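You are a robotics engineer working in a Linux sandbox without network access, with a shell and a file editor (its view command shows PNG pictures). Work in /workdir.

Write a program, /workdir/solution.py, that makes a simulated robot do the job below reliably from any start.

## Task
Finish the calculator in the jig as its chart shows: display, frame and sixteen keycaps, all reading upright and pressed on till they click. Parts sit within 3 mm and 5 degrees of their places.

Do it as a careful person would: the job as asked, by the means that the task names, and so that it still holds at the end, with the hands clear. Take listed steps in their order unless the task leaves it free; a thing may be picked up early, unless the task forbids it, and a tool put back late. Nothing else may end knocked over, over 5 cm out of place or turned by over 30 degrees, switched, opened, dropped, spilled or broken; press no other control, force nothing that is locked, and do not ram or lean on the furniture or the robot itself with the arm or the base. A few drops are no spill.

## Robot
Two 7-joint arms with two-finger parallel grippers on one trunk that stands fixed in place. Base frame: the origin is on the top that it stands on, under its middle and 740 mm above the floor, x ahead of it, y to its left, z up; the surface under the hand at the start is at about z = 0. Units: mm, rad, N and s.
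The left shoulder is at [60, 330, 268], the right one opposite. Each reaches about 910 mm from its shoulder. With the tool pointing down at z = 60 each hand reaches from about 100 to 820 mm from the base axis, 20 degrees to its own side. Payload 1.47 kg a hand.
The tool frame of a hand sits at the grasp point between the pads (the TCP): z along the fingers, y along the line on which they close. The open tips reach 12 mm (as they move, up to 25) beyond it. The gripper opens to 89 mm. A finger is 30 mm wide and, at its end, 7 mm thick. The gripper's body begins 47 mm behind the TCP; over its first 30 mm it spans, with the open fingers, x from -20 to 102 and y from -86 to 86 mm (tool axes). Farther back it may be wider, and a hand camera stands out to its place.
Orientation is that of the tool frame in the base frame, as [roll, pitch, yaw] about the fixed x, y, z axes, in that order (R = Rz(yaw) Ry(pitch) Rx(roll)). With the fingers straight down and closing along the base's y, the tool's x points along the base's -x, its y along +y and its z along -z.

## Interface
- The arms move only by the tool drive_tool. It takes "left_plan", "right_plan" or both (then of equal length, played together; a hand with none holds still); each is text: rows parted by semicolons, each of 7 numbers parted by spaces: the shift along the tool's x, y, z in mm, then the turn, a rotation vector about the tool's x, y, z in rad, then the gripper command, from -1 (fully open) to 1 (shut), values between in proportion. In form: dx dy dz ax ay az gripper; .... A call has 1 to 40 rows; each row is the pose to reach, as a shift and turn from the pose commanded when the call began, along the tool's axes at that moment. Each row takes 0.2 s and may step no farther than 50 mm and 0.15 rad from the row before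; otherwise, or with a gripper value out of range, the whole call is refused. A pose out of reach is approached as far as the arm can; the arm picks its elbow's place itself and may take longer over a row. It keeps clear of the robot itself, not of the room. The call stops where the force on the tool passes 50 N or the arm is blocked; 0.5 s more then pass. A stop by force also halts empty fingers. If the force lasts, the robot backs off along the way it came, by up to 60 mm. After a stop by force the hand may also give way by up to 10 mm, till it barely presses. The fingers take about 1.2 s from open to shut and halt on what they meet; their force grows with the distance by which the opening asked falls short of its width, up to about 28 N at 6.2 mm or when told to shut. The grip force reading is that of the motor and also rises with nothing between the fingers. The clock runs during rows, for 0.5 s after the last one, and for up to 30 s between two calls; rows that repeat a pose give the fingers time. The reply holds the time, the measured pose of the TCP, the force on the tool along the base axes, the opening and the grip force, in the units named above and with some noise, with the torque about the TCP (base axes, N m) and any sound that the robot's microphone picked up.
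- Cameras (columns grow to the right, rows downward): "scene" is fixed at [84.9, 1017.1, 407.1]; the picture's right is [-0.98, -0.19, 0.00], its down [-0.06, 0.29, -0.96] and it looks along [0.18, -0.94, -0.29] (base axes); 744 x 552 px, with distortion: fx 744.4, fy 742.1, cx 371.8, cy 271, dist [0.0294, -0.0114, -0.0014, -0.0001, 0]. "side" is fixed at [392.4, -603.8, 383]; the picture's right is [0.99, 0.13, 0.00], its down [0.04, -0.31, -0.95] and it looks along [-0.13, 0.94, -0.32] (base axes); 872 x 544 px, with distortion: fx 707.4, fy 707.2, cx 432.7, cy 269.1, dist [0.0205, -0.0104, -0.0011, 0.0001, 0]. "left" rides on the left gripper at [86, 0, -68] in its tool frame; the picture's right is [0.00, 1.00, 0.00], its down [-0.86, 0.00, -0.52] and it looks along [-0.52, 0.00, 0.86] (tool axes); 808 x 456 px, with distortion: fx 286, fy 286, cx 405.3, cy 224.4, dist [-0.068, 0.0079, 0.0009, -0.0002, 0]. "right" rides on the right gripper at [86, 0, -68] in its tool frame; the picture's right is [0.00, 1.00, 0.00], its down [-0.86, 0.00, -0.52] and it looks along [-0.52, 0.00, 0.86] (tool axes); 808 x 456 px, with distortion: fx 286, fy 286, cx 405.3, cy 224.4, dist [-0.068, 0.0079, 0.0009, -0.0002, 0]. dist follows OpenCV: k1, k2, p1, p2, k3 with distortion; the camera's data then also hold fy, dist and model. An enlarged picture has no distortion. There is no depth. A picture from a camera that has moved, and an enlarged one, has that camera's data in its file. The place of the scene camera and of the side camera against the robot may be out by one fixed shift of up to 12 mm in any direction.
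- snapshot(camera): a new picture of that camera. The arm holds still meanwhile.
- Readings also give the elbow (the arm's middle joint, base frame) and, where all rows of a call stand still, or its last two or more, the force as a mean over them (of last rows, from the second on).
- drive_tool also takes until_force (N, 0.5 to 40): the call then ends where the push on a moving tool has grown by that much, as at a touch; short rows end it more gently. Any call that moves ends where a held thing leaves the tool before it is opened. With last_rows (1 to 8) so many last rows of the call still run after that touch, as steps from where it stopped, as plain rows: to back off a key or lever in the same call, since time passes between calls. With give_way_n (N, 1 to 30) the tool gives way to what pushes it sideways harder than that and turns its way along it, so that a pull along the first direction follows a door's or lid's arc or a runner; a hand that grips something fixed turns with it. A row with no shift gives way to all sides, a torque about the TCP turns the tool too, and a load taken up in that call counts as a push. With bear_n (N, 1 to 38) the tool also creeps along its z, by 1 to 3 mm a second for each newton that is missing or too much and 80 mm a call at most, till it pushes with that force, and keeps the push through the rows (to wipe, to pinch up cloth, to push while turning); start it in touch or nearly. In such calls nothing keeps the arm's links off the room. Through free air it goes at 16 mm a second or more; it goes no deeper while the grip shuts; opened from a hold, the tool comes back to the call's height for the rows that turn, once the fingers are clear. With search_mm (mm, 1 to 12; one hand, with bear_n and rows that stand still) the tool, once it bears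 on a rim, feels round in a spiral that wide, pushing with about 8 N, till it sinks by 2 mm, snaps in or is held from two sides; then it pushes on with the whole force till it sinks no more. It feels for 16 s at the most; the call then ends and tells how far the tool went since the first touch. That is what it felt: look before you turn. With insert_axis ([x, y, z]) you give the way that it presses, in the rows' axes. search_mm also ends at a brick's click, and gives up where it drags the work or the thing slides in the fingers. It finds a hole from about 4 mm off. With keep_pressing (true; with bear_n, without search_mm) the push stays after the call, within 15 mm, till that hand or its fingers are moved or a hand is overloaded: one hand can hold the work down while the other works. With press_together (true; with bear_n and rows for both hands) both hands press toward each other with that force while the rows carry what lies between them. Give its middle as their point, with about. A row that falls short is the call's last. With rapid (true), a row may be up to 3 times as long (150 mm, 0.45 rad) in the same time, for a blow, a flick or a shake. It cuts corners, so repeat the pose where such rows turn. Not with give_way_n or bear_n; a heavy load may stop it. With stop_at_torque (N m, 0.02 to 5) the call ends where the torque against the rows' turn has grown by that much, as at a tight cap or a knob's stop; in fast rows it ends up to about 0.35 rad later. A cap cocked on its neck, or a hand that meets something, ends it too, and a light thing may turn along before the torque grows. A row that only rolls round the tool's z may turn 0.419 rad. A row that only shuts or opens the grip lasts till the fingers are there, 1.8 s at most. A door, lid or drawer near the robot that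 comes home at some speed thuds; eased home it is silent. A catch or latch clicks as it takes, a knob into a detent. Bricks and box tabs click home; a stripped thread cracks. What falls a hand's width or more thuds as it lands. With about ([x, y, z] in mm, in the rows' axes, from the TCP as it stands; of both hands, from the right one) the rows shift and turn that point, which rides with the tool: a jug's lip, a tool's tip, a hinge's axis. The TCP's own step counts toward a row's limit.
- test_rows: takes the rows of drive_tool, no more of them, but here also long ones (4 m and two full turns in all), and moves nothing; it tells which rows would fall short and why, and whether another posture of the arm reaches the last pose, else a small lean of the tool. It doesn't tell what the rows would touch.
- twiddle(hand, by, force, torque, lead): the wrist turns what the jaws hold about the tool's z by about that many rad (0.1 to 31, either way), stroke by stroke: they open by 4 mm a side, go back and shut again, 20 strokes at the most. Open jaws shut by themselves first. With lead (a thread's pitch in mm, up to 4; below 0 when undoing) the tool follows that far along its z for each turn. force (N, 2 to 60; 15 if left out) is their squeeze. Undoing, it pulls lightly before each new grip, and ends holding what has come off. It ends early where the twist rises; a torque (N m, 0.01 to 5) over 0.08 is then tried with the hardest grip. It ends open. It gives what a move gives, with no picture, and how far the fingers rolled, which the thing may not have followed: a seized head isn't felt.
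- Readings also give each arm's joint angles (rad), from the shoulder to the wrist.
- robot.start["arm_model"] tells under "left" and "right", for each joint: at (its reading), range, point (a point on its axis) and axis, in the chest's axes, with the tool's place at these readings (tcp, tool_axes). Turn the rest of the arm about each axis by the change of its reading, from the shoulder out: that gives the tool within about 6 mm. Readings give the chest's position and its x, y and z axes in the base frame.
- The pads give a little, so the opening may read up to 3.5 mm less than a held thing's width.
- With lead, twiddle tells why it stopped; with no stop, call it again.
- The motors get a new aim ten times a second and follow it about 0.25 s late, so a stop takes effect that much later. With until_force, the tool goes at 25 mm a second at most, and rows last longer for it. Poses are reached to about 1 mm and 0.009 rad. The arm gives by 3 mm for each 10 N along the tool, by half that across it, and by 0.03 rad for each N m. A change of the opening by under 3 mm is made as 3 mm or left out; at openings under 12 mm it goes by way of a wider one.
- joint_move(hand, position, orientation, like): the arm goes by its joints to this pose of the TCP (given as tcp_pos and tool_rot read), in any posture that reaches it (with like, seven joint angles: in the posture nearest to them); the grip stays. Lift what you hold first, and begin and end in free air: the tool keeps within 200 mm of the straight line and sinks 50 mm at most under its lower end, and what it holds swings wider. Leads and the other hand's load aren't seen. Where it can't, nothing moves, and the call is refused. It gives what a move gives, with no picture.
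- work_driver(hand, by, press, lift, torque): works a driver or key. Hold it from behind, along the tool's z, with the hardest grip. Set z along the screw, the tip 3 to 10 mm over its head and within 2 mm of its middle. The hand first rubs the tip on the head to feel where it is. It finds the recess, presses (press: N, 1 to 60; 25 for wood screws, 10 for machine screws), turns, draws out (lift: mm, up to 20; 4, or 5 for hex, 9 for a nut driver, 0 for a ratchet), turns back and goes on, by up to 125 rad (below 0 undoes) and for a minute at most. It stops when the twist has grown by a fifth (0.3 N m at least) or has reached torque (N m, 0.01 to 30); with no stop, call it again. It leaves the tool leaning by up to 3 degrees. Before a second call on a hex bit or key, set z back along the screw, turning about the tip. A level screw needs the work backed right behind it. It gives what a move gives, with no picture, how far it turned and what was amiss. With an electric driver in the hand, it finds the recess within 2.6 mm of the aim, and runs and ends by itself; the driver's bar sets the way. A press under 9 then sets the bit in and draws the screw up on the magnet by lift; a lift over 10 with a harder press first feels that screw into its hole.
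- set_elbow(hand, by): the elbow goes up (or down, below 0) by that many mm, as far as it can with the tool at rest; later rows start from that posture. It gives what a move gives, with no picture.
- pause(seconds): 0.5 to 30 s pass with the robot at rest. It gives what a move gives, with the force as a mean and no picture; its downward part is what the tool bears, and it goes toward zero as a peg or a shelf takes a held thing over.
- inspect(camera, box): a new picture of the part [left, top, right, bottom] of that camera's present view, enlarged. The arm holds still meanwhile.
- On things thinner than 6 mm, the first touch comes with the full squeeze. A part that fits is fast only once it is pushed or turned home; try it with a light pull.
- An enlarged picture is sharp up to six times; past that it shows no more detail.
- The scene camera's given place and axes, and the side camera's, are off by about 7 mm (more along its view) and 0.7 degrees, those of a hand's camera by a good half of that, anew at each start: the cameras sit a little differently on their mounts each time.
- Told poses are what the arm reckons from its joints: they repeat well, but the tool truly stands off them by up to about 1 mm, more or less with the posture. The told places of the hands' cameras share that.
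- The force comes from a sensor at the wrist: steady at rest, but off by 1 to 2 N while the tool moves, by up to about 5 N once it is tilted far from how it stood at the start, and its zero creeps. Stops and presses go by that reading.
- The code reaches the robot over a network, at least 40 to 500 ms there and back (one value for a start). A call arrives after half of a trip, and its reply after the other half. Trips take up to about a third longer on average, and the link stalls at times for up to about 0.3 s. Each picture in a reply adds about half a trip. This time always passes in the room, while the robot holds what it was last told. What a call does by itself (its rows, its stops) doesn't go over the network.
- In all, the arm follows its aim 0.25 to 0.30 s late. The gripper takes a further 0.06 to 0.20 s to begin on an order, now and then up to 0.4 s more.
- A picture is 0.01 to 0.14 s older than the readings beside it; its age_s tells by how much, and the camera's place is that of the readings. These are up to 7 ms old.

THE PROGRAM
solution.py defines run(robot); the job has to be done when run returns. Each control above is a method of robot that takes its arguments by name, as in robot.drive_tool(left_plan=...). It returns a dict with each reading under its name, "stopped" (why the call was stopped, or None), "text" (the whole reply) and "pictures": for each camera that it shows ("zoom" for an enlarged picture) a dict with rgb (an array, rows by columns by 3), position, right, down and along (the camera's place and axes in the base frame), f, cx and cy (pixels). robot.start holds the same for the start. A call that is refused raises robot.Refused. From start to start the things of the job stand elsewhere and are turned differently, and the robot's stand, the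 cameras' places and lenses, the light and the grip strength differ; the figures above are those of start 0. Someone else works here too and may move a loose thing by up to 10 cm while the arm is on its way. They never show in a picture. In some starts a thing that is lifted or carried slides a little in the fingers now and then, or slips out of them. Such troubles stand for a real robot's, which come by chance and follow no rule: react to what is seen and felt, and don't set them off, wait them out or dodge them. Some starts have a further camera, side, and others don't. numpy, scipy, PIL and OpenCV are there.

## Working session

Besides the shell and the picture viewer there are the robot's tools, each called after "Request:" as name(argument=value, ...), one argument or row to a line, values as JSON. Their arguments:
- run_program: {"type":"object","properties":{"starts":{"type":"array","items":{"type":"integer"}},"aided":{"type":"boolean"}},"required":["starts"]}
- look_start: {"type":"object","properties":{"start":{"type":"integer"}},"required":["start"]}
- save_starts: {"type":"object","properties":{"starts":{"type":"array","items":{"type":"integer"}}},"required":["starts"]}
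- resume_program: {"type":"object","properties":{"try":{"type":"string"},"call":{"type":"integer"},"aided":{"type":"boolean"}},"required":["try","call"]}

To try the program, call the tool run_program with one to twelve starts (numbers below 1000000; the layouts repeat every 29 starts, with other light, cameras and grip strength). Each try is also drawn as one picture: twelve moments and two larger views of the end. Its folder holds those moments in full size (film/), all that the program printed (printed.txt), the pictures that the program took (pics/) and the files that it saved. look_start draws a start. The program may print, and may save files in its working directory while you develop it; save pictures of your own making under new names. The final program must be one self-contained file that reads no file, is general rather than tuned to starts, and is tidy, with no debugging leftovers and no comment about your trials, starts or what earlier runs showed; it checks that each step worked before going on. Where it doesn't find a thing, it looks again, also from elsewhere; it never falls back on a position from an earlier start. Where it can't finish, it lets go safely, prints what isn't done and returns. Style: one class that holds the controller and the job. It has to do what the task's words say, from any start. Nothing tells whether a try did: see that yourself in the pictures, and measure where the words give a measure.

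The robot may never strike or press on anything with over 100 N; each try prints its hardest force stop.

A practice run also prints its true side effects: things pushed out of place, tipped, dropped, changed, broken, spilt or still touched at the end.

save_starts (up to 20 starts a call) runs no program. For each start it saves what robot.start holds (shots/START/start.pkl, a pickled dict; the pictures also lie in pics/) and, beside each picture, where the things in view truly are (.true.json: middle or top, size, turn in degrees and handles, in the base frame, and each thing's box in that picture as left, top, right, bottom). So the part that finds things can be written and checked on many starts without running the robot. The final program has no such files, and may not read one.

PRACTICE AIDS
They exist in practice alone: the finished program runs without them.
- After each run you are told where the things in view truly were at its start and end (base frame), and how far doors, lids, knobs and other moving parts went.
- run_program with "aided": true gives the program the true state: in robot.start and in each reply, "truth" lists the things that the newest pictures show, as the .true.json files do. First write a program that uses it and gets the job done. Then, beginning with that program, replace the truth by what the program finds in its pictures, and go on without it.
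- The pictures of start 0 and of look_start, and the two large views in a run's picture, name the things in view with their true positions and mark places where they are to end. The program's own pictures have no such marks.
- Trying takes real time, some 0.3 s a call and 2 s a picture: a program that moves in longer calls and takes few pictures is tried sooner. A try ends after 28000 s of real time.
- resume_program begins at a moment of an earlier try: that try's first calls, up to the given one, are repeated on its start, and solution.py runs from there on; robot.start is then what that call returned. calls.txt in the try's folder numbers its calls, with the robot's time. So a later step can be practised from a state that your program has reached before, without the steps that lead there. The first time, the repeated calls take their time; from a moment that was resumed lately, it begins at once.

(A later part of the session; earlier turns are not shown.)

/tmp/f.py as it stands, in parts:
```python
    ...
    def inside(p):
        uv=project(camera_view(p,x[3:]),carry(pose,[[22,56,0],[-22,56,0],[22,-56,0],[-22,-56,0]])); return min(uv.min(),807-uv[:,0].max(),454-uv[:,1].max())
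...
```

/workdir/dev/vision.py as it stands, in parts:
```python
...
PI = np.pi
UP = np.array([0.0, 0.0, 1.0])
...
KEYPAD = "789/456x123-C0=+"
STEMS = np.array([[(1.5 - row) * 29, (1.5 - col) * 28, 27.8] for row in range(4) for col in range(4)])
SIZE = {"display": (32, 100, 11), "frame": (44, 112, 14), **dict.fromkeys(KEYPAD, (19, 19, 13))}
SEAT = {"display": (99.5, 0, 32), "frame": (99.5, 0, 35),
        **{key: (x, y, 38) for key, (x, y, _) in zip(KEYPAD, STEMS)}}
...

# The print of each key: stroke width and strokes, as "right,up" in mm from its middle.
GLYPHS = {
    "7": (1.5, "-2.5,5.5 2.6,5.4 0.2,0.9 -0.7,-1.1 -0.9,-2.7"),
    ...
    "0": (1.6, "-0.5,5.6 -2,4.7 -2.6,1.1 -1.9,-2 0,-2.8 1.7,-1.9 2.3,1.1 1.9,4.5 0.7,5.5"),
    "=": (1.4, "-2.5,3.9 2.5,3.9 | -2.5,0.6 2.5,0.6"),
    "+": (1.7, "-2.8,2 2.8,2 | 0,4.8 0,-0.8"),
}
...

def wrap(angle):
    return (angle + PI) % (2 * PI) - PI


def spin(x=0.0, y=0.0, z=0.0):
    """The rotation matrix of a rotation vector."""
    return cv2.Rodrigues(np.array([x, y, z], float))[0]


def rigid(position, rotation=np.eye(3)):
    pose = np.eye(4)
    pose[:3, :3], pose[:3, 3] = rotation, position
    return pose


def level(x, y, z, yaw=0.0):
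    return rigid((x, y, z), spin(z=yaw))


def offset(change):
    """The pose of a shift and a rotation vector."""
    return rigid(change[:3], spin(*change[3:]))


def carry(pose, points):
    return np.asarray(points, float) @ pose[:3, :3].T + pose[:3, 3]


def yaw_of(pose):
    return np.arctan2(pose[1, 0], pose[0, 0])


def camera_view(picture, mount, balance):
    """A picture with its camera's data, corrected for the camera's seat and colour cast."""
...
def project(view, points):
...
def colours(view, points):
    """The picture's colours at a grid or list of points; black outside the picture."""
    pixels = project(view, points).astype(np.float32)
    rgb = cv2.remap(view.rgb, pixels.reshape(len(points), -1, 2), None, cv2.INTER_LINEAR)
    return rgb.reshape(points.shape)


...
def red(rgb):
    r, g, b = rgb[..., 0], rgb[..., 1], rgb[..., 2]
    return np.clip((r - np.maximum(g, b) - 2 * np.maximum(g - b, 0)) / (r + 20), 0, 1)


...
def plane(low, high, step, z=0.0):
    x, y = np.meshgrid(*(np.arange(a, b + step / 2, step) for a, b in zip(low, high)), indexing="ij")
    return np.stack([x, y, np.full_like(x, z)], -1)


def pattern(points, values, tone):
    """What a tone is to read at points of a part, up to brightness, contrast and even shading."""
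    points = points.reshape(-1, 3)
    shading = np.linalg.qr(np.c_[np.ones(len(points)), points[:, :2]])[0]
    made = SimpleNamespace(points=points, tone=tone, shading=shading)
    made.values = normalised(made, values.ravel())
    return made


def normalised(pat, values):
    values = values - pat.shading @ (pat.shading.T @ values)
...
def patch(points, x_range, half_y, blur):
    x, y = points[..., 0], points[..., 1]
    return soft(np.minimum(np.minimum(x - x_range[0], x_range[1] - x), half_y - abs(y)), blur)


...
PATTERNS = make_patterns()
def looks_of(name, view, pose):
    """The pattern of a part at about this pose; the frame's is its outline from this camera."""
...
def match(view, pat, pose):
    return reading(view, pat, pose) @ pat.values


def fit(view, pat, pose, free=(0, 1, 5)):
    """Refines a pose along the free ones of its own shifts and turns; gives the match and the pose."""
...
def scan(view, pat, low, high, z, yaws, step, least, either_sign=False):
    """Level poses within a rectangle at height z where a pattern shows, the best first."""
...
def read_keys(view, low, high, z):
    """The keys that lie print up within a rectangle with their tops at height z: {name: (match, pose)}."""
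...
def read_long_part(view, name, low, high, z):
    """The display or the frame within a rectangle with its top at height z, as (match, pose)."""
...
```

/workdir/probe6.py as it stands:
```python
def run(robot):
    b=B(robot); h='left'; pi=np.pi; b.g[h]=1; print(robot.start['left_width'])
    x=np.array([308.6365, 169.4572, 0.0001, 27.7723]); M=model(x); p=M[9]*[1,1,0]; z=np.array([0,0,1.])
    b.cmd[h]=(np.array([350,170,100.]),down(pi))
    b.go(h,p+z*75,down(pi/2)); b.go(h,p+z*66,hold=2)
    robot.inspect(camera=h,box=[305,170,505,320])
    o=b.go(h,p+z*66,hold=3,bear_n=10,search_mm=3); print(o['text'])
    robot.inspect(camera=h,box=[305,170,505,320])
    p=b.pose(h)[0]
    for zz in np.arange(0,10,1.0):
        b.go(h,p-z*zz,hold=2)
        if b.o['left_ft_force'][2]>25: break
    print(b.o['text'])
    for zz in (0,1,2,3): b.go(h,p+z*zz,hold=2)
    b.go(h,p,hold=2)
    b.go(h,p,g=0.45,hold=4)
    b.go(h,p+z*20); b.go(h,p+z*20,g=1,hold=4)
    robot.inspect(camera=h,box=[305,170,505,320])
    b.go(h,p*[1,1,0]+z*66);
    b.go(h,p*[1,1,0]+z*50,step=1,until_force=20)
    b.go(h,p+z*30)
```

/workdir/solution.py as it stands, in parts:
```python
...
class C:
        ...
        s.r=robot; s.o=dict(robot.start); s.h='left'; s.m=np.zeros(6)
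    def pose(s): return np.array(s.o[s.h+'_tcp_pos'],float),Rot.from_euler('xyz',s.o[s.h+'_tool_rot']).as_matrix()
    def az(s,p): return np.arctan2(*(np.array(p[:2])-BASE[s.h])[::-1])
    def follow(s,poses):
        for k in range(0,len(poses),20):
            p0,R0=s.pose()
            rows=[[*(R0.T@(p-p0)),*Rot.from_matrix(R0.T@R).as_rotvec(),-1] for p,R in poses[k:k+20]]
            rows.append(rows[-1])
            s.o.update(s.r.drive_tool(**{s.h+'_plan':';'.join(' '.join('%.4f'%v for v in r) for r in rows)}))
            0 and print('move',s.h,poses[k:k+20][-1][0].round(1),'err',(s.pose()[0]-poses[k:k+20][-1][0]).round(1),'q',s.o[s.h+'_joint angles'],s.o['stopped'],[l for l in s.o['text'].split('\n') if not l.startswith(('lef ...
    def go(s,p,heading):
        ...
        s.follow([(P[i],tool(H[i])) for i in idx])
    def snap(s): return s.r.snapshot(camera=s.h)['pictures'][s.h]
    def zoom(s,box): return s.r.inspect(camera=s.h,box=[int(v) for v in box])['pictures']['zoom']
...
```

```bash
cd /workdir && sed -i 's/"=": (1.4, "-2.5,3.9 2.5,3.9 | -2.5,0.6 2.5,0.6")/"=": (1.4, "-2.4,3.9 2.4,3.9 | -2.4,0.6 2.4,0.6")/; s/"+": (1.7, "-2.8,2 2.8,2 | 0,4.8 0,-0.8")/"+": (1.8, "-3,2 3,2 | 0,5.1 0,-1.1")/' dev/vision.py && python3 - <<'E'
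s=open('dev/vision.py').read()
s=s.replace('''    return made


PATTERNS''','''    face = plane((-9, -240), (9, 240), 1.0)
    made["chart"] = pattern(face, patch(face, (0, 50), CHART_HALF_WIDTH, 0.8), grey)
    return made


PATTERNS''')
s=s.replace('''
# The print of each key''','''CHART_HALF_WIDTH = 210

# The print of each key''')
s+='''

def stem_pixel(view, point):
    """Where the red stem that stands near this point shows in the picture, or None."""
    for _ in range(3):
        grid = plane(point[:2] - 7, point[:2] + 7, 0.25, point[2])
        weight = np.clip((red(colours(view, grid)) - 0.2) / 0.2, 0, 1)
        if not 15 < weight.sum() / 16 < 90:
            return None
        point = (grid * weight[..., None]).sum((0, 1)) / weight.sum()
    return project(view, point)


def tool_pose(position, heading, pitch=0.0):
    """Fingers down with the camera toward heading; a positive pitch raises the camera."""
    return rigid(position, spin(z=heading) @ np.diag([1.0, -1.0, -1.0]) @ spin(y=pitch))


def tip_reach(opening):
    return np.sqrt(55 ** 2 - (opening / 2 - 9) ** 2) - 30


def box_points(low, high, spacing):
    """Points over the surface of a box."""
    axes = [np.linspace(a, b, int(np.ceil((b - a) / spacing)) + 1) for a, b in zip(low, high)]
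    points = np.stack(np.meshgrid(*axes), -1).reshape(-1, 3)
    return points[((points == low) | (points == high)).any(1)]


def hand_points(opening):
    """The surface of the gripper and its camera, in the tool's axes."""
    inner, tip = opening / 2, tip_reach(opening)
    finger = np.vstack([box_points((-15, inner, tip - 11), (15, inner + 7, tip), 5),
                        box_points((-15, inner, -15), (15, inner + 13, tip - 11), 10),
                        box_points((-18, inner, -45), (18, inner + 28, -15), 20)])
    links = 55 + 0.35 * opening
    return np.vstack([finger, finger * (1, -1, 1),
                      box_points((-20, -links, -75), (20, links, -45), 22),
                      box_points((-27, -52, -85), (27, 52, -45), 22),
                      box_points((-55, -52, -180), (40, 52, -85), 30),
                      box_points((66, -20, -90), (104, 20, -47), 20),
                      box_points((40, -15, -150), (80, 15, -90), 30)])


def block(pose, low, high):
    """An obstacle: a box between two corners in the axes of a pose."""
    return np.linalg.inv(pose @ rigid(np.add(low, high) / 2)), np.subtract(high, low) / 2


def part_block(name, pose):
    x, y, z = SIZE[name]
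    return block(pose, (-x / 2, -y / 2, -z), (x / 2, y / 2, 0))


def part_points(name):
    x, y, z = SIZE[name]
    return box_points((-x / 2, -y / 2, -z), (x / 2, y / 2, 0), 10)


def clearance(points, blocks):
    """The least distance from the points to the blocks and to the robot's posts; below 0 inside."""
    least = np.inf
    for inverse, half in blocks:
        out = abs(carry(inverse, points)) - half
        least = min(least, (np.linalg.norm(np.maximum(out, 0), axis=1) + np.minimum(out.max(1), 0)).min())
    for axis, radius, height in POSTS:
        out = np.maximum(np.linalg.norm(points[:, :2] - axis, axis=1) - radius, points[:, 2] - height)
        least = min(least, out.min())
    return least
'''
s=s.replace('''

def wrap(angle):''','''
# The robot: the axis of each arm, round posts as (axis, radius, height), and the bracket between them.
ARM_AXIS = {"left": np.array([60.0, 330.0]), "right": np.array([60.0, -330.0])}
POSTS = [(axis, radius, height) for axis in ARM_AXIS.values() for radius, height in ((64, 13), (52, 300))] + [
    (np.zeros(2), 58, 85)]
BRACKET = ((-130, -40, 70), (75, 40, 125))
MOST_TWIST = 2.95


def wrap(angle):''',1)
open('dev/vision.py','w').write(s)
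E
cat > dev/job.py <<'E'


class Assembler:
    """Controls the robot and builds the calculator."""

    def __init__(self, robot):
        self.robot = robot
        self.state = dict(robot.start)
        self.hand = "left"
        self.opening = 88.9
        self.mount = np.zeros(6)
        self.balance = np.ones(3)
        self.lens = None
        self.board = None
        self.chart = None
        self.loose = {}
        self.seated = []
        self.held = None

    # Moving

    def tool(self):
        rotation = Rotation.from_euler("xyz", self.state[self.hand + "_tool_rot"]).as_matrix()
        return rigid(self.state[self.hand + "_tcp_pos"], rotation)

    def bearing(self, position):
        x, y = np.asarray(position)[:2] - ARM_AXIS[self.hand]
        return np.arctan2(y, x)

    def twist(self, pose):
        """How far the camera is turned from pointing away from the arm's axis."""
        return wrap(yaw_of(pose) - self.bearing(pose[:3, 3]))

    def plan_text(self, changes):
        grip = np.clip(1 - self.opening / 44.45, -1, 1)
        rows = (" ".join(f"{value:.4f}" for value in (*change, grip)) for change in changes)
        return {self.hand + "_plan": "; ".join(rows)}

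    def changes_to(self, poses):
        back = np.linalg.inv(self.tool())
        changes, before = [], np.zeros(3)
        for pose in poses:
            step = back @ pose
            turn = Rotation.from_matrix(step[:3, :3]).as_rotvec()
            other = turn * (1 - 2 * PI / max(np.linalg.norm(turn), 1e-6))
            before = min((turn, other), key=lambda vector: np.linalg.norm(vector - before))
            changes.append(np.r_[step[:3, 3], before])
        return changes

    def drive(self, changes, **options):
        """Runs rows; tells whether they ran to their end."""
        self.state.update(self.robot.drive_tool(**self.plan_text(changes), **options))
        return not self.state["stopped"]

    def set_opening(self, opening):
        rows = 2 + int(abs(opening - self.state[self.hand + "_width"]) / 14)
        self.opening = opening
        self.drive([np.zeros(6)] * rows)

    def follow(self, poses):
        """Goes through the poses; tells whether the last one was reached."""
        for first in range(0, len(poses), 22):
            leg = poses[first:first + 22]
            if not self.drive(self.changes_to(leg + leg[-1:])):
                return False
            miss = self.changes_to(leg[-1:])[0]
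            if np.linalg.norm(miss[:3]) > 6 or np.linalg.norm(miss[3:]) > 0.025:
                return False
        return True

    def glide(self, goal, step=30.0, **options):
        """Goes straight to a pose; tells whether nothing stopped it."""
        change = self.changes_to([goal])[0]
        rows = int(max(np.linalg.norm(change[:3]) / step, np.linalg.norm(change[3:]) / 0.12)) + 1
        return self.drive([change * row / rows for row in range(1, rows + 1)], **options)

    def settle(self, goal):
        """Goes straight to a pose and takes out what is left of the error."""
        for _ in range(3):
            if not self.glide(goal):
                return False
            miss = self.changes_to([goal])[0]
            if np.linalg.norm(miss[:3]) < 0.6 and np.linalg.norm(miss[3:]) < 0.008:
                break
        return True

    def open_ground(self, position):
        """The nearest place where the hand can turn clear of the chart, the bracket and its own arm."""
        x, y, z = position
        if z < 200 and self.chart is not None:
            x = min(x, self.chart[0, 3] - 100)
        x = max(x, min(200, 400 - abs(y)))
        out = np.array([x, y]) - ARM_AXIS[self.hand]
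        return np.r_[ARM_AXIS[self.hand] + out * max(1, 225 / np.linalg.norm(out)), z]

    def route(self, goal, start=None):
        """Poses that lead out to open ground, turn the wrist there, pass over the jig and end at the goal."""
        start = self.tool() if start is None else start
        wrist = self.state[self.hand + "_joint angles"][6] * np.sign(ARM_AXIS[self.hand][1])
        turns = np.array([[self.twist(pose), np.arcsin(pose[2, 0])] for pose in (start, goal)])
        if abs(turns[0, 0]) > MOST_TWIST:
            turns[0, 0] = wrist + wrap(turns[0, 0] - wrist)
        out, back = self.open_ground(start[:3, 3]), self.open_ground(goal[:3, 3])
        places = np.vstack([np.linspace(start[:3, 3], out, 40),
                            [self.open_ground(place) for place in np.linspace(out, back, 200)],
                            np.linspace(back, goal[:3, 3], 40)])
        twist, pitch = np.vstack([[turns[0]] * 40, np.linspace(*turns, 200), [turns[1]] * 40]).T
        heading = twist + np.unwrap([self.bearing(place) for place in places])
        if self.board is not None:
            places[1:-1, 2] = np.maximum(places[:, 2], self.safe_height(places))[1:-1]
        effort = np.maximum(np.linalg.norm(np.diff(places, axis=0), axis=1) / (26 if self.held else 36),
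                            np.hypot(np.diff(heading), np.diff(pitch)) / 0.115)
        effort = np.r_[0, np.cumsum(effort + 1e-6)]
        marks = np.linspace(0, effort[-1], int(effort[-1]) + 2)[1:-1]
        way = np.array([np.interp(marks, effort, column) for column in (*places.T, heading, pitch)]).T
        return [tool_pose(row[:3], *row[3:]) for row in way] + [goal]

    def safe_height(self, places):
        """The lowest height of the tool at which it and its load pass over the loose parts and the jig."""
        spots = carry(np.linalg.inv(self.board), places)[:, :2]
        gap = np.linalg.norm(np.maximum(abs(spots - (32, 0)) - (107, 80), 0), axis=1)
        reach = 65 if self.held and self.held.name not in KEYPAD else 30
        return np.interp(gap, (reach, reach + 30), (82, 55))

    def travel(self, goal):
        return self.follow(self.route(goal))

    def can_follow(self, poses):
        every = len(poses) // 30 + 1
        changes = self.changes_to(poses)
        reply = self.robot.test_rows(**self.plan_text(changes[every - 1:-2:every] + changes[-2:]))
        return "fall short" not in reply["text"]

    # Looking

    def wide_view(self):
        picture = self.robot.snapshot(camera=self.hand)["pictures"][self.hand]
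        view = camera_view(picture, self.mount, self.balance)
        self.lens = SimpleNamespace(seat=np.linalg.inv(self.tool()) @ view.pose, focal=view.focal,
                                    centre=view.centre, dist=view.dist, size=picture["rgb"].shape[1::-1])
        return view

    def close_picture(self, points, margin=6):
        """An enlarged picture that takes in the points."""
        self.lens.pose = self.tool() @ self.lens.seat
        pixels = project(self.lens, points.reshape(-1, 3))
        middle = (pixels.min(0) + pixels.max(0)) / 2
        half = np.maximum(np.ptp(pixels, axis=0) / 2 + margin, (68, 38))
        low = np.clip(middle - half, 0, np.subtract(self.lens.size, 40))
        high = np.clip(middle + half, low + 39, np.subtract(self.lens.size, 1))
        return self.robot.inspect(camera=self.hand, box=[int(v) for v in (*low, *high)])["pictures"]["zoom"]

    def close_view(self, points, margin=6):
        return camera_view(self.close_picture(points, margin), self.mount, self.balance)

    def find_keypad(self, view, low, high):
        for pose in scan(view, PATTERNS["keypad"], low, high, STEMS[0, 2], np.radians(range(-40, 41, 4)), 2, 0.6):
            score, pose = fit(view, PATTERNS["keypad"], pose)
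            if score > 0.7:
                return level(*pose[:2, 3], 0, yaw_of(pose))
        return None

    def find_board(self):
        """Parks the right arm, then looks along the table for the keypad's stems."""
        self.hand = "right"
        self.glide(rigid((0, 0, max(0, 330 - self.tool()[2, 3]))) @ self.tool())
        self.travel(tool_pose((300, -480, 340), 0.5))
        self.hand = "left"
        self.glide(rigid((0, 0, max(0, 300 - self.tool()[2, 3]))) @ self.tool())
        for y in (400, 170, 630, 280, 510, -60):
            self.travel(tool_pose((330, y, 300), PI / 2))
            view = self.wide_view()
            self.board = self.find_keypad(view, (180, y - 180), (480, y + 100))
            if self.board is not None:
                return
        raise RuntimeError("the calculator board was not found")

    def calibrate(self):
        """Measures the board and the camera's seat together from views of the stems from all round."""
        middle = self.board[:3, 3]
        outward = self.bearing(middle)
        sights = []
        for twist, height, aside in ((2.3, 130, 0), (1.4, 160, -50), (0.2, 200, -130), (0, 130, 0),
                                     (-0.2, 200, 130), (-1.4, 160, 50), (-2.3, 130, 0)):
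            if not self.travel(tool_pose(middle + spin(z=outward) @ (0, aside, height), outward + twist)):
                continue
            picture = self.close_picture(carry(self.board, STEMS), 36)
            view = camera_view(picture, self.mount, self.balance)
            seen = self.find_keypad(view, middle[:2] - 25, middle[:2] + 25)
            if seen is None:
                continue
            pixels = {index: stem_pixel(view, stem) for index, stem in enumerate(carry(seen, STEMS))}
            shown = [index for index in pixels if pixels[index] is not None]
            sights.append((view, STEMS[shown], np.array([pixels[index] for index in shown])))
            plate = np.median(colours(view, carry(seen, plane((-60, -60), (75, 60), 3, 21))), axis=(0, 1))
            if len(sights) == 1:
                balance = plate.mean() / plate
        if len(sights) < 4:
            raise RuntimeError("the stems could not be measured")

        def misses(guess):
            board, seat = level(guess[0], guess[1], 0, guess[2]), offset(guess[3:])
            return np.concatenate([
                (project(SimpleNamespace(**{**vars(view), "pose": view.pose @ seat}), carry(board, stems))
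                 - pixels).ravel() for view, stems, pixels in sights])

        best = least_squares(misses, np.r_[middle[:2], yaw_of(self.board), np.zeros(6)], loss="soft_l1").x
        self.board, self.mount, self.balance = level(best[0], best[1], 0, best[2]), best[3:], balance
        print("board", best.round(4), misses(best).std())

    def find_chart(self):
        """Finds the foot of the leaning chart; unseen, it is taken to stand right behind the jig."""
        guess = self.board @ level(230, 0, 0)
        self.chart = self.board @ level(200, 0, 0)
        self.travel(tool_pose(carry(self.board, (160, 0, 300)), yaw_of(self.board)))
        view = self.wide_view()
        yaws = yaw_of(guess) + np.radians(np.arange(-9, 9.1, 0.75))
        for pose in scan(view, PATTERNS["chart"], guess[:2, 3] - (50, 90), guess[:2, 3] + (50, 90), 0, yaws, 2, 0.5)[:1]:
            score, self.chart = fit(view, PATTERNS["chart"], pose)
            print("chart", score, (np.linalg.inv(self.board) @ self.chart)[:2, 3], yaw_of(self.chart))

    def note(self, name, pose):
        self.loose[name] = pose

    def wanted(self):
        return [name for name in SIZE if name not in self.seated and name not in self.loose]

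    def read_table(self, low, high, view=None):
        """Notes the keys that lie on the table within a rectangle."""
        view = view or self.close_view(plane(np.subtract(low, 10), np.add(high, 10), 10, 13))
        keys = read_keys(view, low, high, 13)
        for key, (_, pose) in keys.items():
            if key not in self.seated:
                self.note(key, pose)
        return keys

    def survey(self, side):
        """Looks over the whole work area in strips, with the camera to one side of the hand."""
        near, far = 10, self.board[0, 3] + 300
        middle = (near + far) / 2
        for strip in (-220, 0, 220):
            y = self.board[1, 3] + strip
            if not self.travel(tool_pose((310, y + 25 * side, 235), side * PI / 2)):
                continue
            view = self.wide_view()
            for name in {"display", "frame"} - set(self.seated):
                score, pose = read_long_part(view, name, (near, y - 140), (far, y + 140), SIZE[name][2])
                if score > 0.86:
                    self.note(name, pose)
            for x_range in ((near, middle), (middle, far)):
                for y_range in ((y - 115, y), (y, y + 115)):
                    self.read_table(*zip(x_range, y_range))

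    def locate(self, name):
        """Makes sure that a loose part's place is known, looking for it if it isn't."""
        for side in (1, -1):
            if name not in self.loose:
                self.survey(side)
        return name in self.loose

    def look_around(self, name, spot):
        """Looks for a part that is no longer where it was seen or held."""
        self.loose.pop(name, None)
        heading = PI / 2 if self.twist(self.tool()) > 0 else -PI / 2
        place = self.open_ground((spot[0], spot[1] + 30 * np.sign(heading), 220))
        if not self.travel(tool_pose((min(place[0], self.chart[0, 3] - 100), place[1], 220), heading)):
            return
        if name in KEYPAD:
            for y_range in ((spot[1] - 115, spot[1]), (spot[1], spot[1] + 115)):
                self.read_table(*zip((spot[0] - 115, spot[0] + 115), y_range))
        else:
            score, pose = read_long_part(self.wide_view(), name, spot[:2] - 130, spot[:2] + 130, SIZE[name][2])
            if score > 0.86:
                self.note(name, pose)

    def look_closely(self, name):
        """Measures a loose part, and the keys beside it, from just above; tells whether it is there."""
        pose = self.loose.pop(name)
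        spot = pose[:2, 3]
        if name in KEYPAD:
            self.read_table(spot - 36, spot + 36)
        else:
            view = self.close_view(carry(pose, part_points(name)), 30)
            score, pose = read_long_part(view, name, spot - 15, spot + 15, pose[2, 3])
            if score > 0.8:
                self.note(name, pose)
        return name in self.loose

    def look_at_held(self):
        """Measures how the held part sits in the fingers; tells whether it shows there."""
        name, tool = self.held.name, self.tool()
        pose = tool @ self.held.pose
        view = self.close_view(carry(pose, part_points(name)), 22)
        pat = looks_of(name, view, pose)
        middle = self.held.pose[:3, 3]
        tries = [tool @ rigid(middle + (slide, 0, 0), spin(y=tilt)) @ rigid(-middle) @ self.held.pose
                 for slide in np.arange(-12, 12.1, 0.75) for tilt in (-0.4, -0.2, 0, 0.2, 0.4)]
        pose = max(tries, key=lambda tried: match(view, pat, tried))
        across = int(abs(self.held.pose[1, 1]) > 0.7)
        for _ in range(2):
            score, pose = fit(view, looks_of(name, view, pose), pose, (0, 1, 2, 3 + across, 5))
        if score > 0.75:
            self.held.pose = np.linalg.inv(tool) @ pose
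        self.held.score = score
        return score > 0.75

    # Planning

    def seat(self, name):
        return self.board @ level(*SEAT[name])

    def obstacles(self, without):
        leaning = self.chart @ rigid((0, 0, 0), spin(y=PI / 6))
        return [block(np.eye(4), *BRACKET),
                block(leaning, (-5, -CHART_HALF_WIDTH - 10, -20), (200, CHART_HALF_WIDTH + 10, 320)),
                block(self.board, (-77, -81, -10), (141, 81, 22)),
                block(self.board, (-52, -50, 0), (52, 50, 25)),
                block(self.board, (-110, -500, -10), (180, -292, 20)),
                *(part_block(name, pose) for name, pose in self.loose.items() if name != without),
                *(part_block(name, self.seat(name)) for name in self.seated)]

    @staticmethod
    def grasp(name, turn, pitch, slide):
        """A part's pose in the tool when taken at this turn, lean and shift along the fingers' width."""
        x, y, z = SIZE[name]
        width = x * abs(np.sin(turn)) + y * abs(np.cos(turn))
        tips = level(0, 0, max(z - 7.5, 2.5 + 14 * abs(np.sin(pitch))) - z, turn) @ tool_pose((slide, 0, 0), 0, pitch)
        return SimpleNamespace(name=name, width=width, opening=width + 11,
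                               pose=np.linalg.inv(tips @ rigid((0, 0, -tip_reach(width)))))

    @staticmethod
    def backed_off(tool, rise=35):
        return tool @ rigid((0, 0, rise / tool[2, 2]))

    def room_for(self, grasp, part_pose, blocks):
        """The hand's least clearance at a part and on its last stretch from open ground."""
        tool = part_pose @ np.linalg.inv(grasp.pose)
        if abs(self.twist(tool)) > MOST_TWIST:
            return -np.inf
        above = self.backed_off(tool)
        way = [tool_pose(place, self.twist(above) + self.bearing(place), np.arcsin(above[2, 0]))
               for place in np.linspace(above[:3, 3], self.open_ground(above[:3, 3]), 4)[1:3]]
        points = hand_points(grasp.opening)
        return min(clearance(carry(tool, points), blocks),
                   clearance(np.vstack([carry(pose, points) for pose in (above, *way)]), blocks[:2]))

    def reaches(self, tool):
        """Whether the arm gets from here to a pose of the tool by way of the pose above it."""
        return self.can_follow(self.route(self.backed_off(tool)) + [tool])

    def plan_direct(self, name):
        """A grasp that suits both where the part lies and its seat, or None."""
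        pose, seat, blocks = self.loose[name], self.seat(name), self.obstacles(name)
        options = []
        for quarter in range(4) if name in KEYPAD else (1, 3):
            for pitch in (0, -0.2, 0.2):
                for slide in (0, -5, 5):
                    grasp = self.grasp(name, quarter * PI / 2, pitch, slide)
                    room = self.room_for(grasp, pose, blocks)
                    if room > 1.5 and abs(self.twist(seat @ np.linalg.inv(grasp.pose))) < MOST_TWIST - 0.1:
                        cost = 40 * abs(pitch) + abs(slide) + 2 * (1 - quarter % 2) + 1.5 * max(0, 8 - room)
                        options.append((cost + 0.3 * abs(self.twist(pose @ np.linalg.inv(grasp.pose))), grasp))
        for _, grasp in sorted(options, key=lambda option: option[0]):
            back = np.linalg.inv(grasp.pose)
            if self.reaches(pose @ back) and self.reaches(seat @ back):
                return grasp
        return None

    def plan_rescue(self, name):
        """A leaning grasp that gets a part out of a tight place, or None."""
        pose, blocks = self.loose[name], self.obstacles(name)
        options = []
        for turn in np.arange(0, 2 * PI, PI / 12) if name in KEYPAD else (PI / 2, -PI / 2):
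            for pitch in (0, -0.2, 0.2, -0.35, 0.35, -0.5, 0.5, -0.65, 0.65):
                for slide in (0, -5, 5, -9, 9) if name in KEYPAD else (0, -15, 15, -30, 30):
                    grasp = self.grasp(name, turn, pitch, slide)
                    room = self.room_for(grasp, pose, blocks)
                    if room > 1.0:
                        skew = abs(wrap(4 * turn)) / 4
                        options.append((10 * abs(pitch) + 0.5 * abs(slide) + 14 * skew + max(0, 6 - room), grasp))
        for _, grasp in sorted(options, key=lambda option: option[0])[:250]:
            if self.reaches(pose @ np.linalg.inv(grasp.pose)):
                return grasp
        return None

    # Handling

    def holding(self):
        return self.state[self.hand + "_width"] > 10

    def pick(self, grasp):
        """Takes a loose part up with the grasp; tells whether it is in the fingers."""
        name, back = grasp.name, np.linalg.inv(grasp.pose)
        planned = self.loose[name]
        self.opening = grasp.opening
        if not self.travel(self.backed_off(planned @ back)):
            return False
        if not self.look_closely(name):
            self.look_around(name, planned[:3, 3])
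            return False
        if name == "frame" and abs(wrap(yaw_of(self.loose[name]) - yaw_of(planned))) > PI / 2:
            self.loose[name] = self.loose[name] @ level(0, 0, 0, PI)
        pose = self.loose[name]
        if (np.linalg.norm(pose[:2, 3] - planned[:2, 3]) > 6 or abs(wrap(yaw_of(pose) - yaw_of(planned))) > 0.1
                or self.room_for(grasp, pose, self.obstacles(name)) < 0):
            return False
        tool = pose @ back
        self.settle(self.backed_off(tool, 14))
        if self.glide(tool, 5, until_force=8):
            self.set_opening(0)
        if self.opening == 0 and self.holding():
            self.held = grasp
            del self.loose[name]
            if self.glide(self.backed_off(self.tool(), 24), 8) and self.holding():
                return True
        self.held = None
        self.set_opening(grasp.opening)
        self.glide(self.backed_off(tool))
        self.loose[name] = pose
        return False

    def free_spot(self, name):
        """A place on open ground near the hand where the part can lie well clear of everything."""
        blocks, here = self.obstacles(name), self.tool()[:3, 3]
        spots = plane((200, self.board[1, 3] - 230), (self.chart[0, 3] - 100, self.board[1, 3] + 230), 15, 8)
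        spots = [spot for spot in spots.reshape(-1, 3) if np.linalg.norm(spot[:2] - ARM_AXIS[self.hand]) > 240]
        enough = SIZE[name][1] / 2 + 40
        return min(spots, key=lambda spot: np.linalg.norm(spot - here)
                   + 30 * max(0, enough - clearance(spot[None], blocks)))

    def set_aside(self):
        """Puts the held part down at a free spot."""
        grasp, spot = self.held, self.free_spot(self.held.name)
        tool = level(*spot[:2], SIZE[grasp.name][2]) @ np.linalg.inv(grasp.pose)
        heading = self.bearing(spot) + np.clip(self.twist(self.tool()), -2, 2)
        pose = level(*spot[:2], SIZE[grasp.name][2], heading - yaw_of(tool))
        tool = pose @ np.linalg.inv(grasp.pose)
        if self.travel(self.backed_off(tool, 24)) and self.glide(rigid(6 * UP) @ tool):
            self.glide(rigid(-2 * UP) @ tool, 2, until_force=3)
        self.let_go(grasp.opening)
        self.note(grasp.name, pose)

    def let_go(self, opening):
        self.held = None
        self.set_opening(opening)
        self.glide(self.backed_off(self.tool(), 30), 12)

    def bear_down(self, force, **options):
        """Presses straight down; tells whether a click was heard."""
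        down = self.tool()[:3, :3].T @ -UP
        self.drive([np.zeros(6)] * 3, bear_n=force, insert_axis=[float(v) for v in down], **options)
        return "snap" in self.state["text"]

    def press_home(self):
        """Carries the held part to its seat and presses it on; tells whether it clicked."""
        grasp, seat = self.held, self.seat(self.held.name)
        rim = 11 if grasp.name == "frame" else 6
        if not self.travel(rigid(28 * UP) @ seat @ np.linalg.inv(grasp.pose)):
            return False
        for search in (3, 4, 5):
            if not (self.holding() and self.look_at_held()):
                return False
            tool = seat @ np.linalg.inv(grasp.pose)
            if not self.settle(rigid((rim + 3) * UP) @ tool):
                return False
            if self.bear_down(12, search_mm=search):
                return True
            if self.tool()[2, 3] - tool[2, 3] < rim - 2 and self.bear_down(28):
                return True
            self.glide(rigid(28 * UP) @ tool, 8)
        return False

    def install(self, name):
        """Gets one part onto its seat; tells whether it clicked home."""
        for _ in range(8):
            if not self.locate(name):
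                return False
            grasp = self.plan_direct(name)
            direct = grasp is not None
            grasp = grasp or self.plan_rescue(name)
            if grasp is None:
                return False
            if not self.pick(grasp):
                continue
            if direct and self.look_at_held() and self.press_home():
                self.let_go(grasp.width + (3 if name in KEYPAD else 8))
                self.seated.append(name)
                return True
            if self.holding():
                self.set_aside()
            else:
                spot = self.tool()[:3, 3]
                self.let_go(88.9)
                self.look_around(name, spot)
        return False

    def build(self):
        self.find_board()
        self.calibrate()
        self.find_chart()
        self.survey(-1)
        for name in ("display", "frame"):
            if not self.install(name):
                raise RuntimeError(f"the {name} could not be fitted")
        for _ in range(2):
            for key in KEYPAD:
                if key not in self.seated:
                    self.install(key)

    def run(self):
        try:
            self.build()
        except RuntimeError as error:
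            print("Stopped:", error)
        self.travel(tool_pose(carry(self.board, (20, 0, 200)), PI / 2))
        self.close_view(carry(self.board, plane((-70, -70), (130, 70), 10, 30)))
        print("Not fitted:", [name for name in SIZE if name not in self.seated])


def run(robot):
    Assembler(robot).run()
E
cat > dev/trace.py <<'E'


import time as _t, functools as _f, traceback as _tb
np.set_printoptions(suppress=True, linewidth=200)
def _fmt(v):
    if isinstance(v,np.ndarray) and v.shape==(4,4): return '<%s h%.2f p%.2f>'%(v[:3,3].round(1),yaw_of(v),np.arcsin(v[2,0]))
    if isinstance(v,SimpleNamespace) and hasattr(v,'opening'): return 'G(%s w%.1f %s r%s)'%(v.name,v.width,v.pose[:3,3].round(2),(v.pose[:3,2].round(3),np.round(np.degrees(wrap(4*yaw_of(v.pose))/4),1)))
    if isinstance(v,np.ndarray): return str(v.round(1))
    if isinstance(v,dict): return str({k:round(float(x[0]),2) for k,x in v.items()})
    return str(v)[:80]
_T0=_t.time(); _N=[0]
def _hook(name,after=None):
    f=getattr(Assembler,name,None)
    if f is None: return
    @_f.wraps(f)
    def g(self,*a,**k):
        r=f(self,*a,**k)
        print('%5.0f %4.0f'%(self.state['time_s'],_t.time()-_T0),name,*[_fmt(x) for x in a if not (isinstance(x,SimpleNamespace) and hasattr(x,'rgb'))],'->',_fmt(r),after(self) if after else '')
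        return r
    setattr(Assembler,name,g)
for _n in 'install plan_direct plan_rescue pick set_aside look_around survey press_home recover find_tumbled turn_over press_down verify'.split(): _hook(_n)
_hook('look_at_held',lambda s:'%s %.3f'%(_fmt(s.held),getattr(s.held,'score',0)))
_hook('bear_down',lambda s:(s.tool()[:3,3].round(1),[l for l in s.state['text'].split('\n') if not l.startswith(('left','right','chest','time_s'))]))
_drive=Assembler.drive
def _d(self,ch,**o):
    r=_drive(self,ch,**o); h=self.hand
    ex=[l for l in self.state['text'].split('\n') if not l.startswith(('left','right','chest','time_s'))]
    print('%5.0f      ..drive'%self.state['time_s'],len(ch),o or '',_fmt(self.tool()),'F',self.state[h+'_ft_force'],'w',self.state[h+'_width'],'q',np.round(self.state[h+'_joint angles'],1),'elb',self.state[h+'_elbow'][2],ex or '')
    return r
Assembler.drive=_d
_cf=Assembler.can_follow
def _c(self,poses):
    rob=self.robot; out=[]
    class P:
        def test_rows(s,**k): o=rob.test_rows(**k); out.append(o['text']); return o
    self.robot=P()
    try: r=_cf(self,poses)
    finally: self.robot=rob
    if not r: print('           ..test',_fmt(poses[-1]),out[0].replace('\n',' ')[:260])
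    return r
Assembler.can_follow=_c
_run=run
def run(robot):
    try: _run(robot)
    except Exception: print(_tb.format_exc()); raise
E
cat > mk.sh <<'E'
#!/bin/bash
cd /workdir; cat dev/vision.py dev/job.py dev/trace.py "$@" > solution.py; python3 -c "import solution"
E
cat > lg.sh <<'E'
#!/bin/bash
# lg.sh run [all]
d=$(ls -d /workdir/runs/*_start$1 | tail -1); echo $d
if [ -n "$2" ]; then cut -c1-${3:-260} $d/printed.txt; else grep -v -E '\.\.(drive|test)' $d/printed.txt | cut -c1-330; fi
E
chmod +x mk.sh lg.sh; ./mk.sh
```

```text
(no output)
```

Request:
run_program(
  starts=[1],
)

```text
start 1: the program ran to its end; ended at 5264 s after 2465 calls; force stops 1, the hardest at 50 N; side effects: ck case was pushed out of place; picture: runs/013_start1/film.png
truly, at the start (base frame, mm): display module middle [363.0, 606.0, 6.0], turned -99.0 degrees; display frame middle [347.0, 334.0, 7.0], turned 166.0 degrees; seven keycap middle [194.0, 579.0, 7.0], turned -4.0 degrees; eight keycap middle [285.0, 231.0, 7.0], turned -153.0 degrees; nine keycap middle [236.0, 285.0, 7.0], turned 95.0 degrees; divide keycap middle [446.0, 307.0, 7.0], turned 139.0 degrees; four keycap middle [203.0, 475.0, 7.0], turned -73.0 degrees; five keycap middle [287.0, 696.0, 7.0], turned -88.0 degrees; six keycap middle [205.0, 345.0, 7.0], turned -104.0 degrees; times keycap middle [400.0, 265.0, 7.0], turned -46.0 degrees; one keycap middle [185.0, 241.0, 7.0], turned -89.0 degrees; two keycap middle [482.0, 362.0, 7.0], turned 103.0 degrees; three keycap middle [89.0, 647.0, 7.0], turned -174.0 degrees; minus keycap middle [438.0, 352.0, 7.0], turned 121.0 degrees; clear keycap middle [308.0, 272.0, 7.0], turned -88.0 degrees; zero keycap middle [469.0,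 577.0, 7.0], turned 81.0 degrees
truly, at the end (base frame, mm): display module middle [500.0, 249.0, 30.0], turned -103.0 degrees; display frame middle [500.0, 249.0, 32.0], turned 78.0 degrees; seven keycap middle [455.0, 302.0, 29.0], turned -104.0 degrees; eight keycap middle [449.0, 276.0, 33.0], turned -103.0 degrees; nine keycap middle [443.0, 249.0, 37.0], turned -103.0 degrees; divide keycap middle [437.0, 222.0, 41.0], turned -103.0 degrees; four keycap middle [427.0, 309.0, 29.0], turned -103.0 degrees; five keycap middle [421.0, 282.0, 33.0], turned -103.0 degrees; six keycap middle [424.0, 262.0, 37.0], turned -103.0 degrees; one keycap middle [290.0, 615.0, 7.0], turned -77.0 degrees; two keycap middle [216.0, 601.0, 7.0], turned -64.0 degrees; three keycap middle [386.0, 275.0, 35.0], turned -103.0 degrees; minus keycap middle [443.0, 348.0, 7.0], turned 121.0 degrees; clear keycap middle [304.0, 209.0, 10.0], turned 66.0 degrees; zero keycap middle [338.0, 255.0, 36.0], turned -105.0 degrees; equals keycap middle [304.0, 295.0, 10.0], turned -130.0 degrees
 50 N']
 5178      ..drive 7  <[309.4 224.9 235.1] h-1.57 p0.00> F [-0.3, -1.1, -1.4] w 29.9 q [ 1.8 -1.4 -0.8  2.5 -0.9  1.8 -0.2] elb 338.8 ['stops so far: 1, the hardest at 50 N']
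 5186      ..drive 8  <[311.3 444.5 234.8] h-1.57 p0.00> F [-0.2, -1.3, -1.7] w 29.9 q [ 1.3 -1.7 -0.8  2.5 -1.   2.2 -0.8] elb 254.9 ['stops so far: 1, the hardest at 50 N']
 5193      ..drive 8  <[311.3 665.8 235.1] h-1.57 p0.00> F [-0.3, -0.9, -1.3] w 29.9 q [ 1.1 -1.7 -0.9  2.1 -1.3  2.2 -1.5] elb 264.0 ['stops so far: 1, the hardest at 50 N']
 5193 3564 survey -1 -> None 
 5193 3564 install = -> False 
 5204      ..drive 23  <[310.  369.7 234.5] h0.90 p0.01> F [-0.5, -1.0, -1.4] w 29.9 q [ 1.  -1.2 -0.8  2.6 -0.7  1.6  1.5] elb 406.0 ['stops so far: 1, the hardest at 50 N']
 5206      ..drive 7  <[310.2 274.6 235.8] h1.57 p0.00> F [-0.2, -1.2, -1.4] w 29.9 q [ 1.  -0.9 -0.6  2.6 -0.5  1.4  2.3] elb 476.0 ['stops so far: 1, the hardest at 50 N']
 5214      ..drive 8  <[309.9 495.5 234.1] h1.57 p-0.00> F [-0.6, -1.5, -1.5] w 29.9 q [ 0.7 -1.2 -0.9  2.5 -0.8  1.6  1.8] elb 416.0 ['stops so far: 1, the hardest at 50 N']
 5222      ..drive 8  <[310.7 714.9 234.5] h1.57 p0.00> F [-0.4, -1.4, -1.6] w 29.9 q [ 0.8 -1.1 -1.3  2.  -1.   1.6  1.3] elb 416.1 ['stops so far: 1, the hardest at 50 N']
 5222 3592 survey 1 -> None 
 5232      ..drive 23  <[309.3 316.5 235.2] h-0.90 p-0.00> F [-0.5, -0.5, -1.6] w 29.9 q [ 1.4 -1.4 -0.8  2.6 -0.8  1.8  0.1] elb 360.1 ['stops so far: 1, the hardest at 50 N']
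 5234      ..drive 7  <[309.3 224.4 235.4] h-1.57 p-0.01> F [-0.2, -0.9, -1.6] w 29.9 q [ 1.7 -1.3 -0.8  2.5 -0.8  1.7 -0.3] elb 377.0 ['stops so far: 1, the hardest at 50 N']
 5242      ..drive 8  <[309.8 445.5 233.7] h-1.57 p0.01> F [-0.3, -1.5, -1.2] w 29.9 q [ 1.3 -1.7 -0.8  2.5 -1.   2.1 -0.9] elb 260.8 ['stops so far: 1, the hardest at 50 N']
 5250      ..drive 8  <[309.6 664.7 236.4] h-1.57 p-0.00> F [-0.5, -1.4, -1.6] w 29.9 q [ 1.1 -1.7 -0.9  2.1 -1.4  2.2 -1.5] elb 260.0 ['stops so far: 1, the hardest at 50 N']
 5250 3620 survey -1 -> None 
 5250 3620 install + -> False 
 5261      ..drive 23  <[324.8 513.  207.8] h0.90 p-0.00> F [-0.2, -1.4, -1.2] w 29.9 q [ 1.  -1.4 -1.   2.4 -1.   1.8  1.3] elb 333.1 ['stops so far: 1, the hardest at 50 N']
 5263      ..drive 7  <[328.5 470.1 199.3] h1.57 p-0.00> F [-0.4, -0.9, -1.3] w 29.9 q [ 0.9 -1.3 -1.   2.5 -1.   1.7  2. ] elb 367.1 ['stops so far: 1, the hardest at 50 N']
Not fitted: ['6', 'x', '1', '2', '3', '-', 'C', '0', '=', '+']
```

```bash
cd /workdir && ./lg.sh 1 | head -75
```

```text
/workdir/runs/013_start1
board [308.4042 469.8245  -0.0007  -3.0821   3.7044   2.4743  -0.0108   0.0022  -0.0062] 0.3858337290780647
   82   78 survey -1 -> None 
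   82   79 plan_direct display -> G(display w32.0 [ 0.    0.   17.05] r(array([ 0.,  0., -1.]), np.float64(0.0))) 
  111   86 pick G(display w32.0 [ 0.    0.   17.05] r(array([ 0.,  0., -1.]), np.float64(0.0))) -> True 
  111   87 look_at_held -> True G(display w32.0 [ 1.29  0.28 16.66] r(array([-0.001, -0.   , -1.   ]), np.float64(0.1))) 0.861
  114   90 look_at_held -> True G(display w32.0 [ 1.44 -0.03 16.29] r(array([-0.001, -0.   , -1.   ]), np.float64(0.1))) 0.914
  127   97 bear_down 12 -> True (array([407.3, 469.2,  49.5]), ['the left tool went since the first touch: [-0.9, 0.5, -1.3]', 'heard: snap', 'stopped in row 3 (left hand): it sank and bears again, or is held from two sides; the commanded pose is now the measured one'])
  127   97 press_home -> True 
  130   98 install display -> True 
  130   99 plan_direct frame -> G(frame w44.0 [-0.   -0.   15.94] r(array([-0., -0., -1.]), np.float64(-0.0))) 
  139  105 look_around frame [347.5 334.2  14. ] -> None 
  139  105 pick G(frame w44.0 [-0.   -0.   15.94] r(array([-0., -0., -1.]), np.float64(-0.0))) -> False 
  139  106 plan_direct frame -> G(frame w44.0 [-0.   -0.   15.94] r(array([-0., -0., -1.]), np.float64(-0.0))) 
  157  113 pick G(frame w44.0 [-0.   -0.   15.94] r(array([-0., -0., -1.]), np.float64(-0.0))) -> True 
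  157  115 look_at_held -> True G(frame w44.0 [-0.09  0.03 14.83] r(array([-0.002,  0.   , -1.   ]), np.float64(0.0))) 0.970
  162  120 look_at_held -> True G(frame w44.0 [ 0.73  0.23 14.73] r(array([-0.009,  0.   , -1.   ]), np.float64(-0.1))) 0.886
  185  134 bear_down 12 -> False (array([407.6, 470. ,  51.3]), ['the left tool went since the first touch: [-0.9, -1.1, -0.2]'])
  187  135 bear_down 28 -> True (array([407.7, 470.7,  49.7]), ['heard: snap'])
  187  135 press_home -> True 
  191  137 install frame -> True 
  191  137 plan_direct 7 -> G(7 w19.0 [-0.  -0.  17.5] r(array([-0., -0., -1.]), np.float64(-0.0))) 
  203  143 pick G(7 w19.0 [-0.  -0.  17.5] r(array([-0., -0., -1.]), np.float64(-0.0))) -> True 
  203  144 look_at_held -> True G(7 w19.0 [-0.3   0.14 18.32] r(array([ 0.015, -0.   , -1.   ]), np.float64(0.0))) 0.844
  207  148 look_at_held -> True G(7 w19.0 [ 0.71  0.02 17.39] r(array([-0.034,  0.   , -0.999]), np.float64(-0.4))) 0.855
  214  151 bear_down 12 -> True (array([351.9, 512. ,  56. ]), ['the left tool went since the first touch: [-0.1, 0.3, -0.7]', 'heard: snap', 'stopped in row 3 (left hand): it sank and bears again, or is held from two sides; the commanded pose is now the measured one'])
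  214  151 press_home -> True 
  216  152 install 7 -> True 
  216  153 plan_direct 8 -> G(8 w19.0 [ 0.   0.  17.5] r(array([ 0.,  0., -1.]), np.float64(0.0))) 
  230  159 pick G(8 w19.0 [ 0.   0.  17.5] r(array([ 0.,  0., -1.]), np.float64(0.0))) -> True 
  230  160 look_at_held -> True G(8 w19.0 [-2.23  0.57 18.69] r(array([ 0.03,  0.  , -1.  ]), np.float64(0.1))) 0.798
  234  163 look_at_held -> True G(8 w19.0 [-0.27 -0.05 17.43] r(array([ 0.004,  0.   , -1.   ]), np.float64(-0.0))) 0.889
  240  167 bear_down 12 -> True (array([352.7, 483.9,  55.6]), ['the left tool went since the first touch: [-0.2, -0.1, -0.8]', 'heard: snap', 'stopped in row 3 (left hand): it sank and bears again, or is held from two sides; the commanded pose is now the measured one'])
  240  167 press_home -> True 
  243  168 install 8 -> True 
  243  169 plan_direct 9 -> G(9 w19.0 [ 0.   0.  17.5] r(array([ 0.,  0., -1.]), np.float64(0.0))) 
  262  177 pick G(9 w19.0 [ 0.   0.  17.5] r(array([ 0.,  0., -1.]), np.float64(0.0))) -> True 
  262  178 look_at_held -> True G(9 w19.0 [-3.65 -0.07 19.65] r(array([ 0.038, -0.   , -0.999]), np.float64(-0.2))) 0.873
  270  185 look_at_held -> True G(9 w19.0 [-1.07 -0.14 16.64] r(array([-0.02,  0.  , -1.  ]), np.float64(-0.1))) 0.888
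  277  189 bear_down 12 -> True (array([351.8, 457.4,  55.5]), ['the left tool went since the first touch: [-0.7, 0.1, -0.8]', 'heard: snap', 'stopped in row 3 (left hand): it sank and bears again, or is held from two sides; the commanded pose is now the measured one'])
  277  189 press_home -> True 
  279  190 install 9 -> True 
  279  191 plan_direct / -> G(/ w19.0 [ 0.   0.  17.5] r(array([ 0.,  0., -1.]), np.float64(0.0))) 
  294  198 pick G(/ w19.0 [ 0.   0.  17.5] r(array([ 0.,  0., -1.]), np.float64(0.0))) -> True 
  294  199 look_at_held -> False G(/ w19.0 [ 0.   0.  17.5] r(array([ 0.,  0., -1.]), np.float64(0.0))) 0.707
  303  204 set_aside -> None 
  303  204 plan_direct / -> G(/ w19.0 [ 0.   0.  17.5] r(array([ 0.,  0., -1.]), np.float64(0.0))) 
  314  209 pick G(/ w19.0 [ 0.   0.  17.5] r(array([ 0.,  0., -1.]), np.float64(0.0))) -> True 
  314  210 look_at_held -> False G(/ w19.0 [ 0.   0.  17.5] r(array([ 0.,  0., -1.]), np.float64(0.0))) 0.747
  323  215 set_aside -> None 
  323  215 plan_direct / -> G(/ w19.0 [ 0.   0.  17.5] r(array([ 0.,  0., -1.]), np.float64(0.0))) 
  334  221 pick G(/ w19.0 [ 0.   0.  17.5] r(array([ 0.,  0., -1.]), np.float64(0.0))) -> True 
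  334  223 look_at_held -> False G(/ w19.0 [ 0.   0.  17.5] r(array([ 0.,  0., -1.]), np.float64(0.0))) 0.728
  343  228 set_aside -> None 
  343  229 plan_direct / -> G(/ w19.0 [ 0.   0.  17.5] r(array([ 0.,  0., -1.]), np.float64(0.0))) 
  354  235 pick G(/ w19.0 [ 0.   0.  17.5] r(array([ 0.,  0., -1.]), np.float64(0.0))) -> True 
  354  236 look_at_held -> True G(/ w19.0 [-0.07  0.02 17.22] r(array([-0.039,  0.   , -0.999]), np.float64(-0.4))) 0.762
  360  241 look_at_held -> True G(/ w19.0 [ 0.7  -0.04 15.73] r(array([-0.044,  0.   , -0.999]), np.float64(-0.3))) 0.886
  364  244 bear_down 12 -> True (array([352.3, 428.3,  55.2]), ['the left tool went since the first touch: [0.0, -0.1, -0.7]', 'heard: snap', 'stopped in row 3 (left hand): it sank and bears again, or is held from two sides; the commanded pose is now the measured one'])
  364  244 press_home -> True 
  367  245 install / -> True 
  367  246 plan_direct 4 -> G(4 w19.0 [ 0.  -0.  17.5] r(array([ 0., -0., -1.]), np.float64(0.0))) 
  381  252 pick G(4 w19.0 [ 0.  -0.  17.5] r(array([ 0., -0., -1.]), np.float64(0.0))) -> True 
  381  254 look_at_held -> False G(4 w19.0 [ 0.  -0.  17.5] r(array([ 0., -0., -1.]), np.float64(0.0))) 0.719
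  391  258 set_aside -> None 
  391  259 plan_direct 4 -> G(4 w19.0 [ 0.   0.  17.5] r(array([ 0.,  0., -1.]), np.float64(0.0))) 
  405  265 pick G(4 w19.0 [ 0.   0.  17.5] r(array([ 0.,  0., -1.]), np.float64(0.0))) -> True 
  405  266 look_at_held -> True G(4 w19.0 [-1.27 -0.12 18.63] r(array([ 0.009, -0.   , -1.   ]), np.float64(-0.1))) 0.852
  408  268 look_at_held -> True G(4 w19.0 [-0.39 -0.2  17.1 ] r(array([ 0.038, -0.   , -0.999]), np.float64(0.3))) 0.883
  416  272 bear_down 12 -> True (array([322.5, 510.4,  55.2]), ['the left tool went since the first touch: [-1.2, -1.7, -5.3]', 'heard: snap', 'stopped in row 3 (left hand): it sank and bears again, or is held from two sides; the commanded pose is now the measured one'])
  416  272 press_home -> True 
  418  274 install 4 -> True 
  418  274 plan_direct 5 -> G(5 w19.0 [ 0.   0.  17.5] r(array([ 0.,  0., -1.]), np.float64(0.0))) 
  431  279 pick G(5 w19.0 [ 0.   0.  17.5] r(array([ 0.,  0., -1.]), np.float64(0.0))) -> True 
  431  280 look_at_held -> True G(5 w19.0 [ 0.27  0.24 17.71] r(array([-0.005,  0.   , -1.   ]), np.float64(0.6))) 0.876
```

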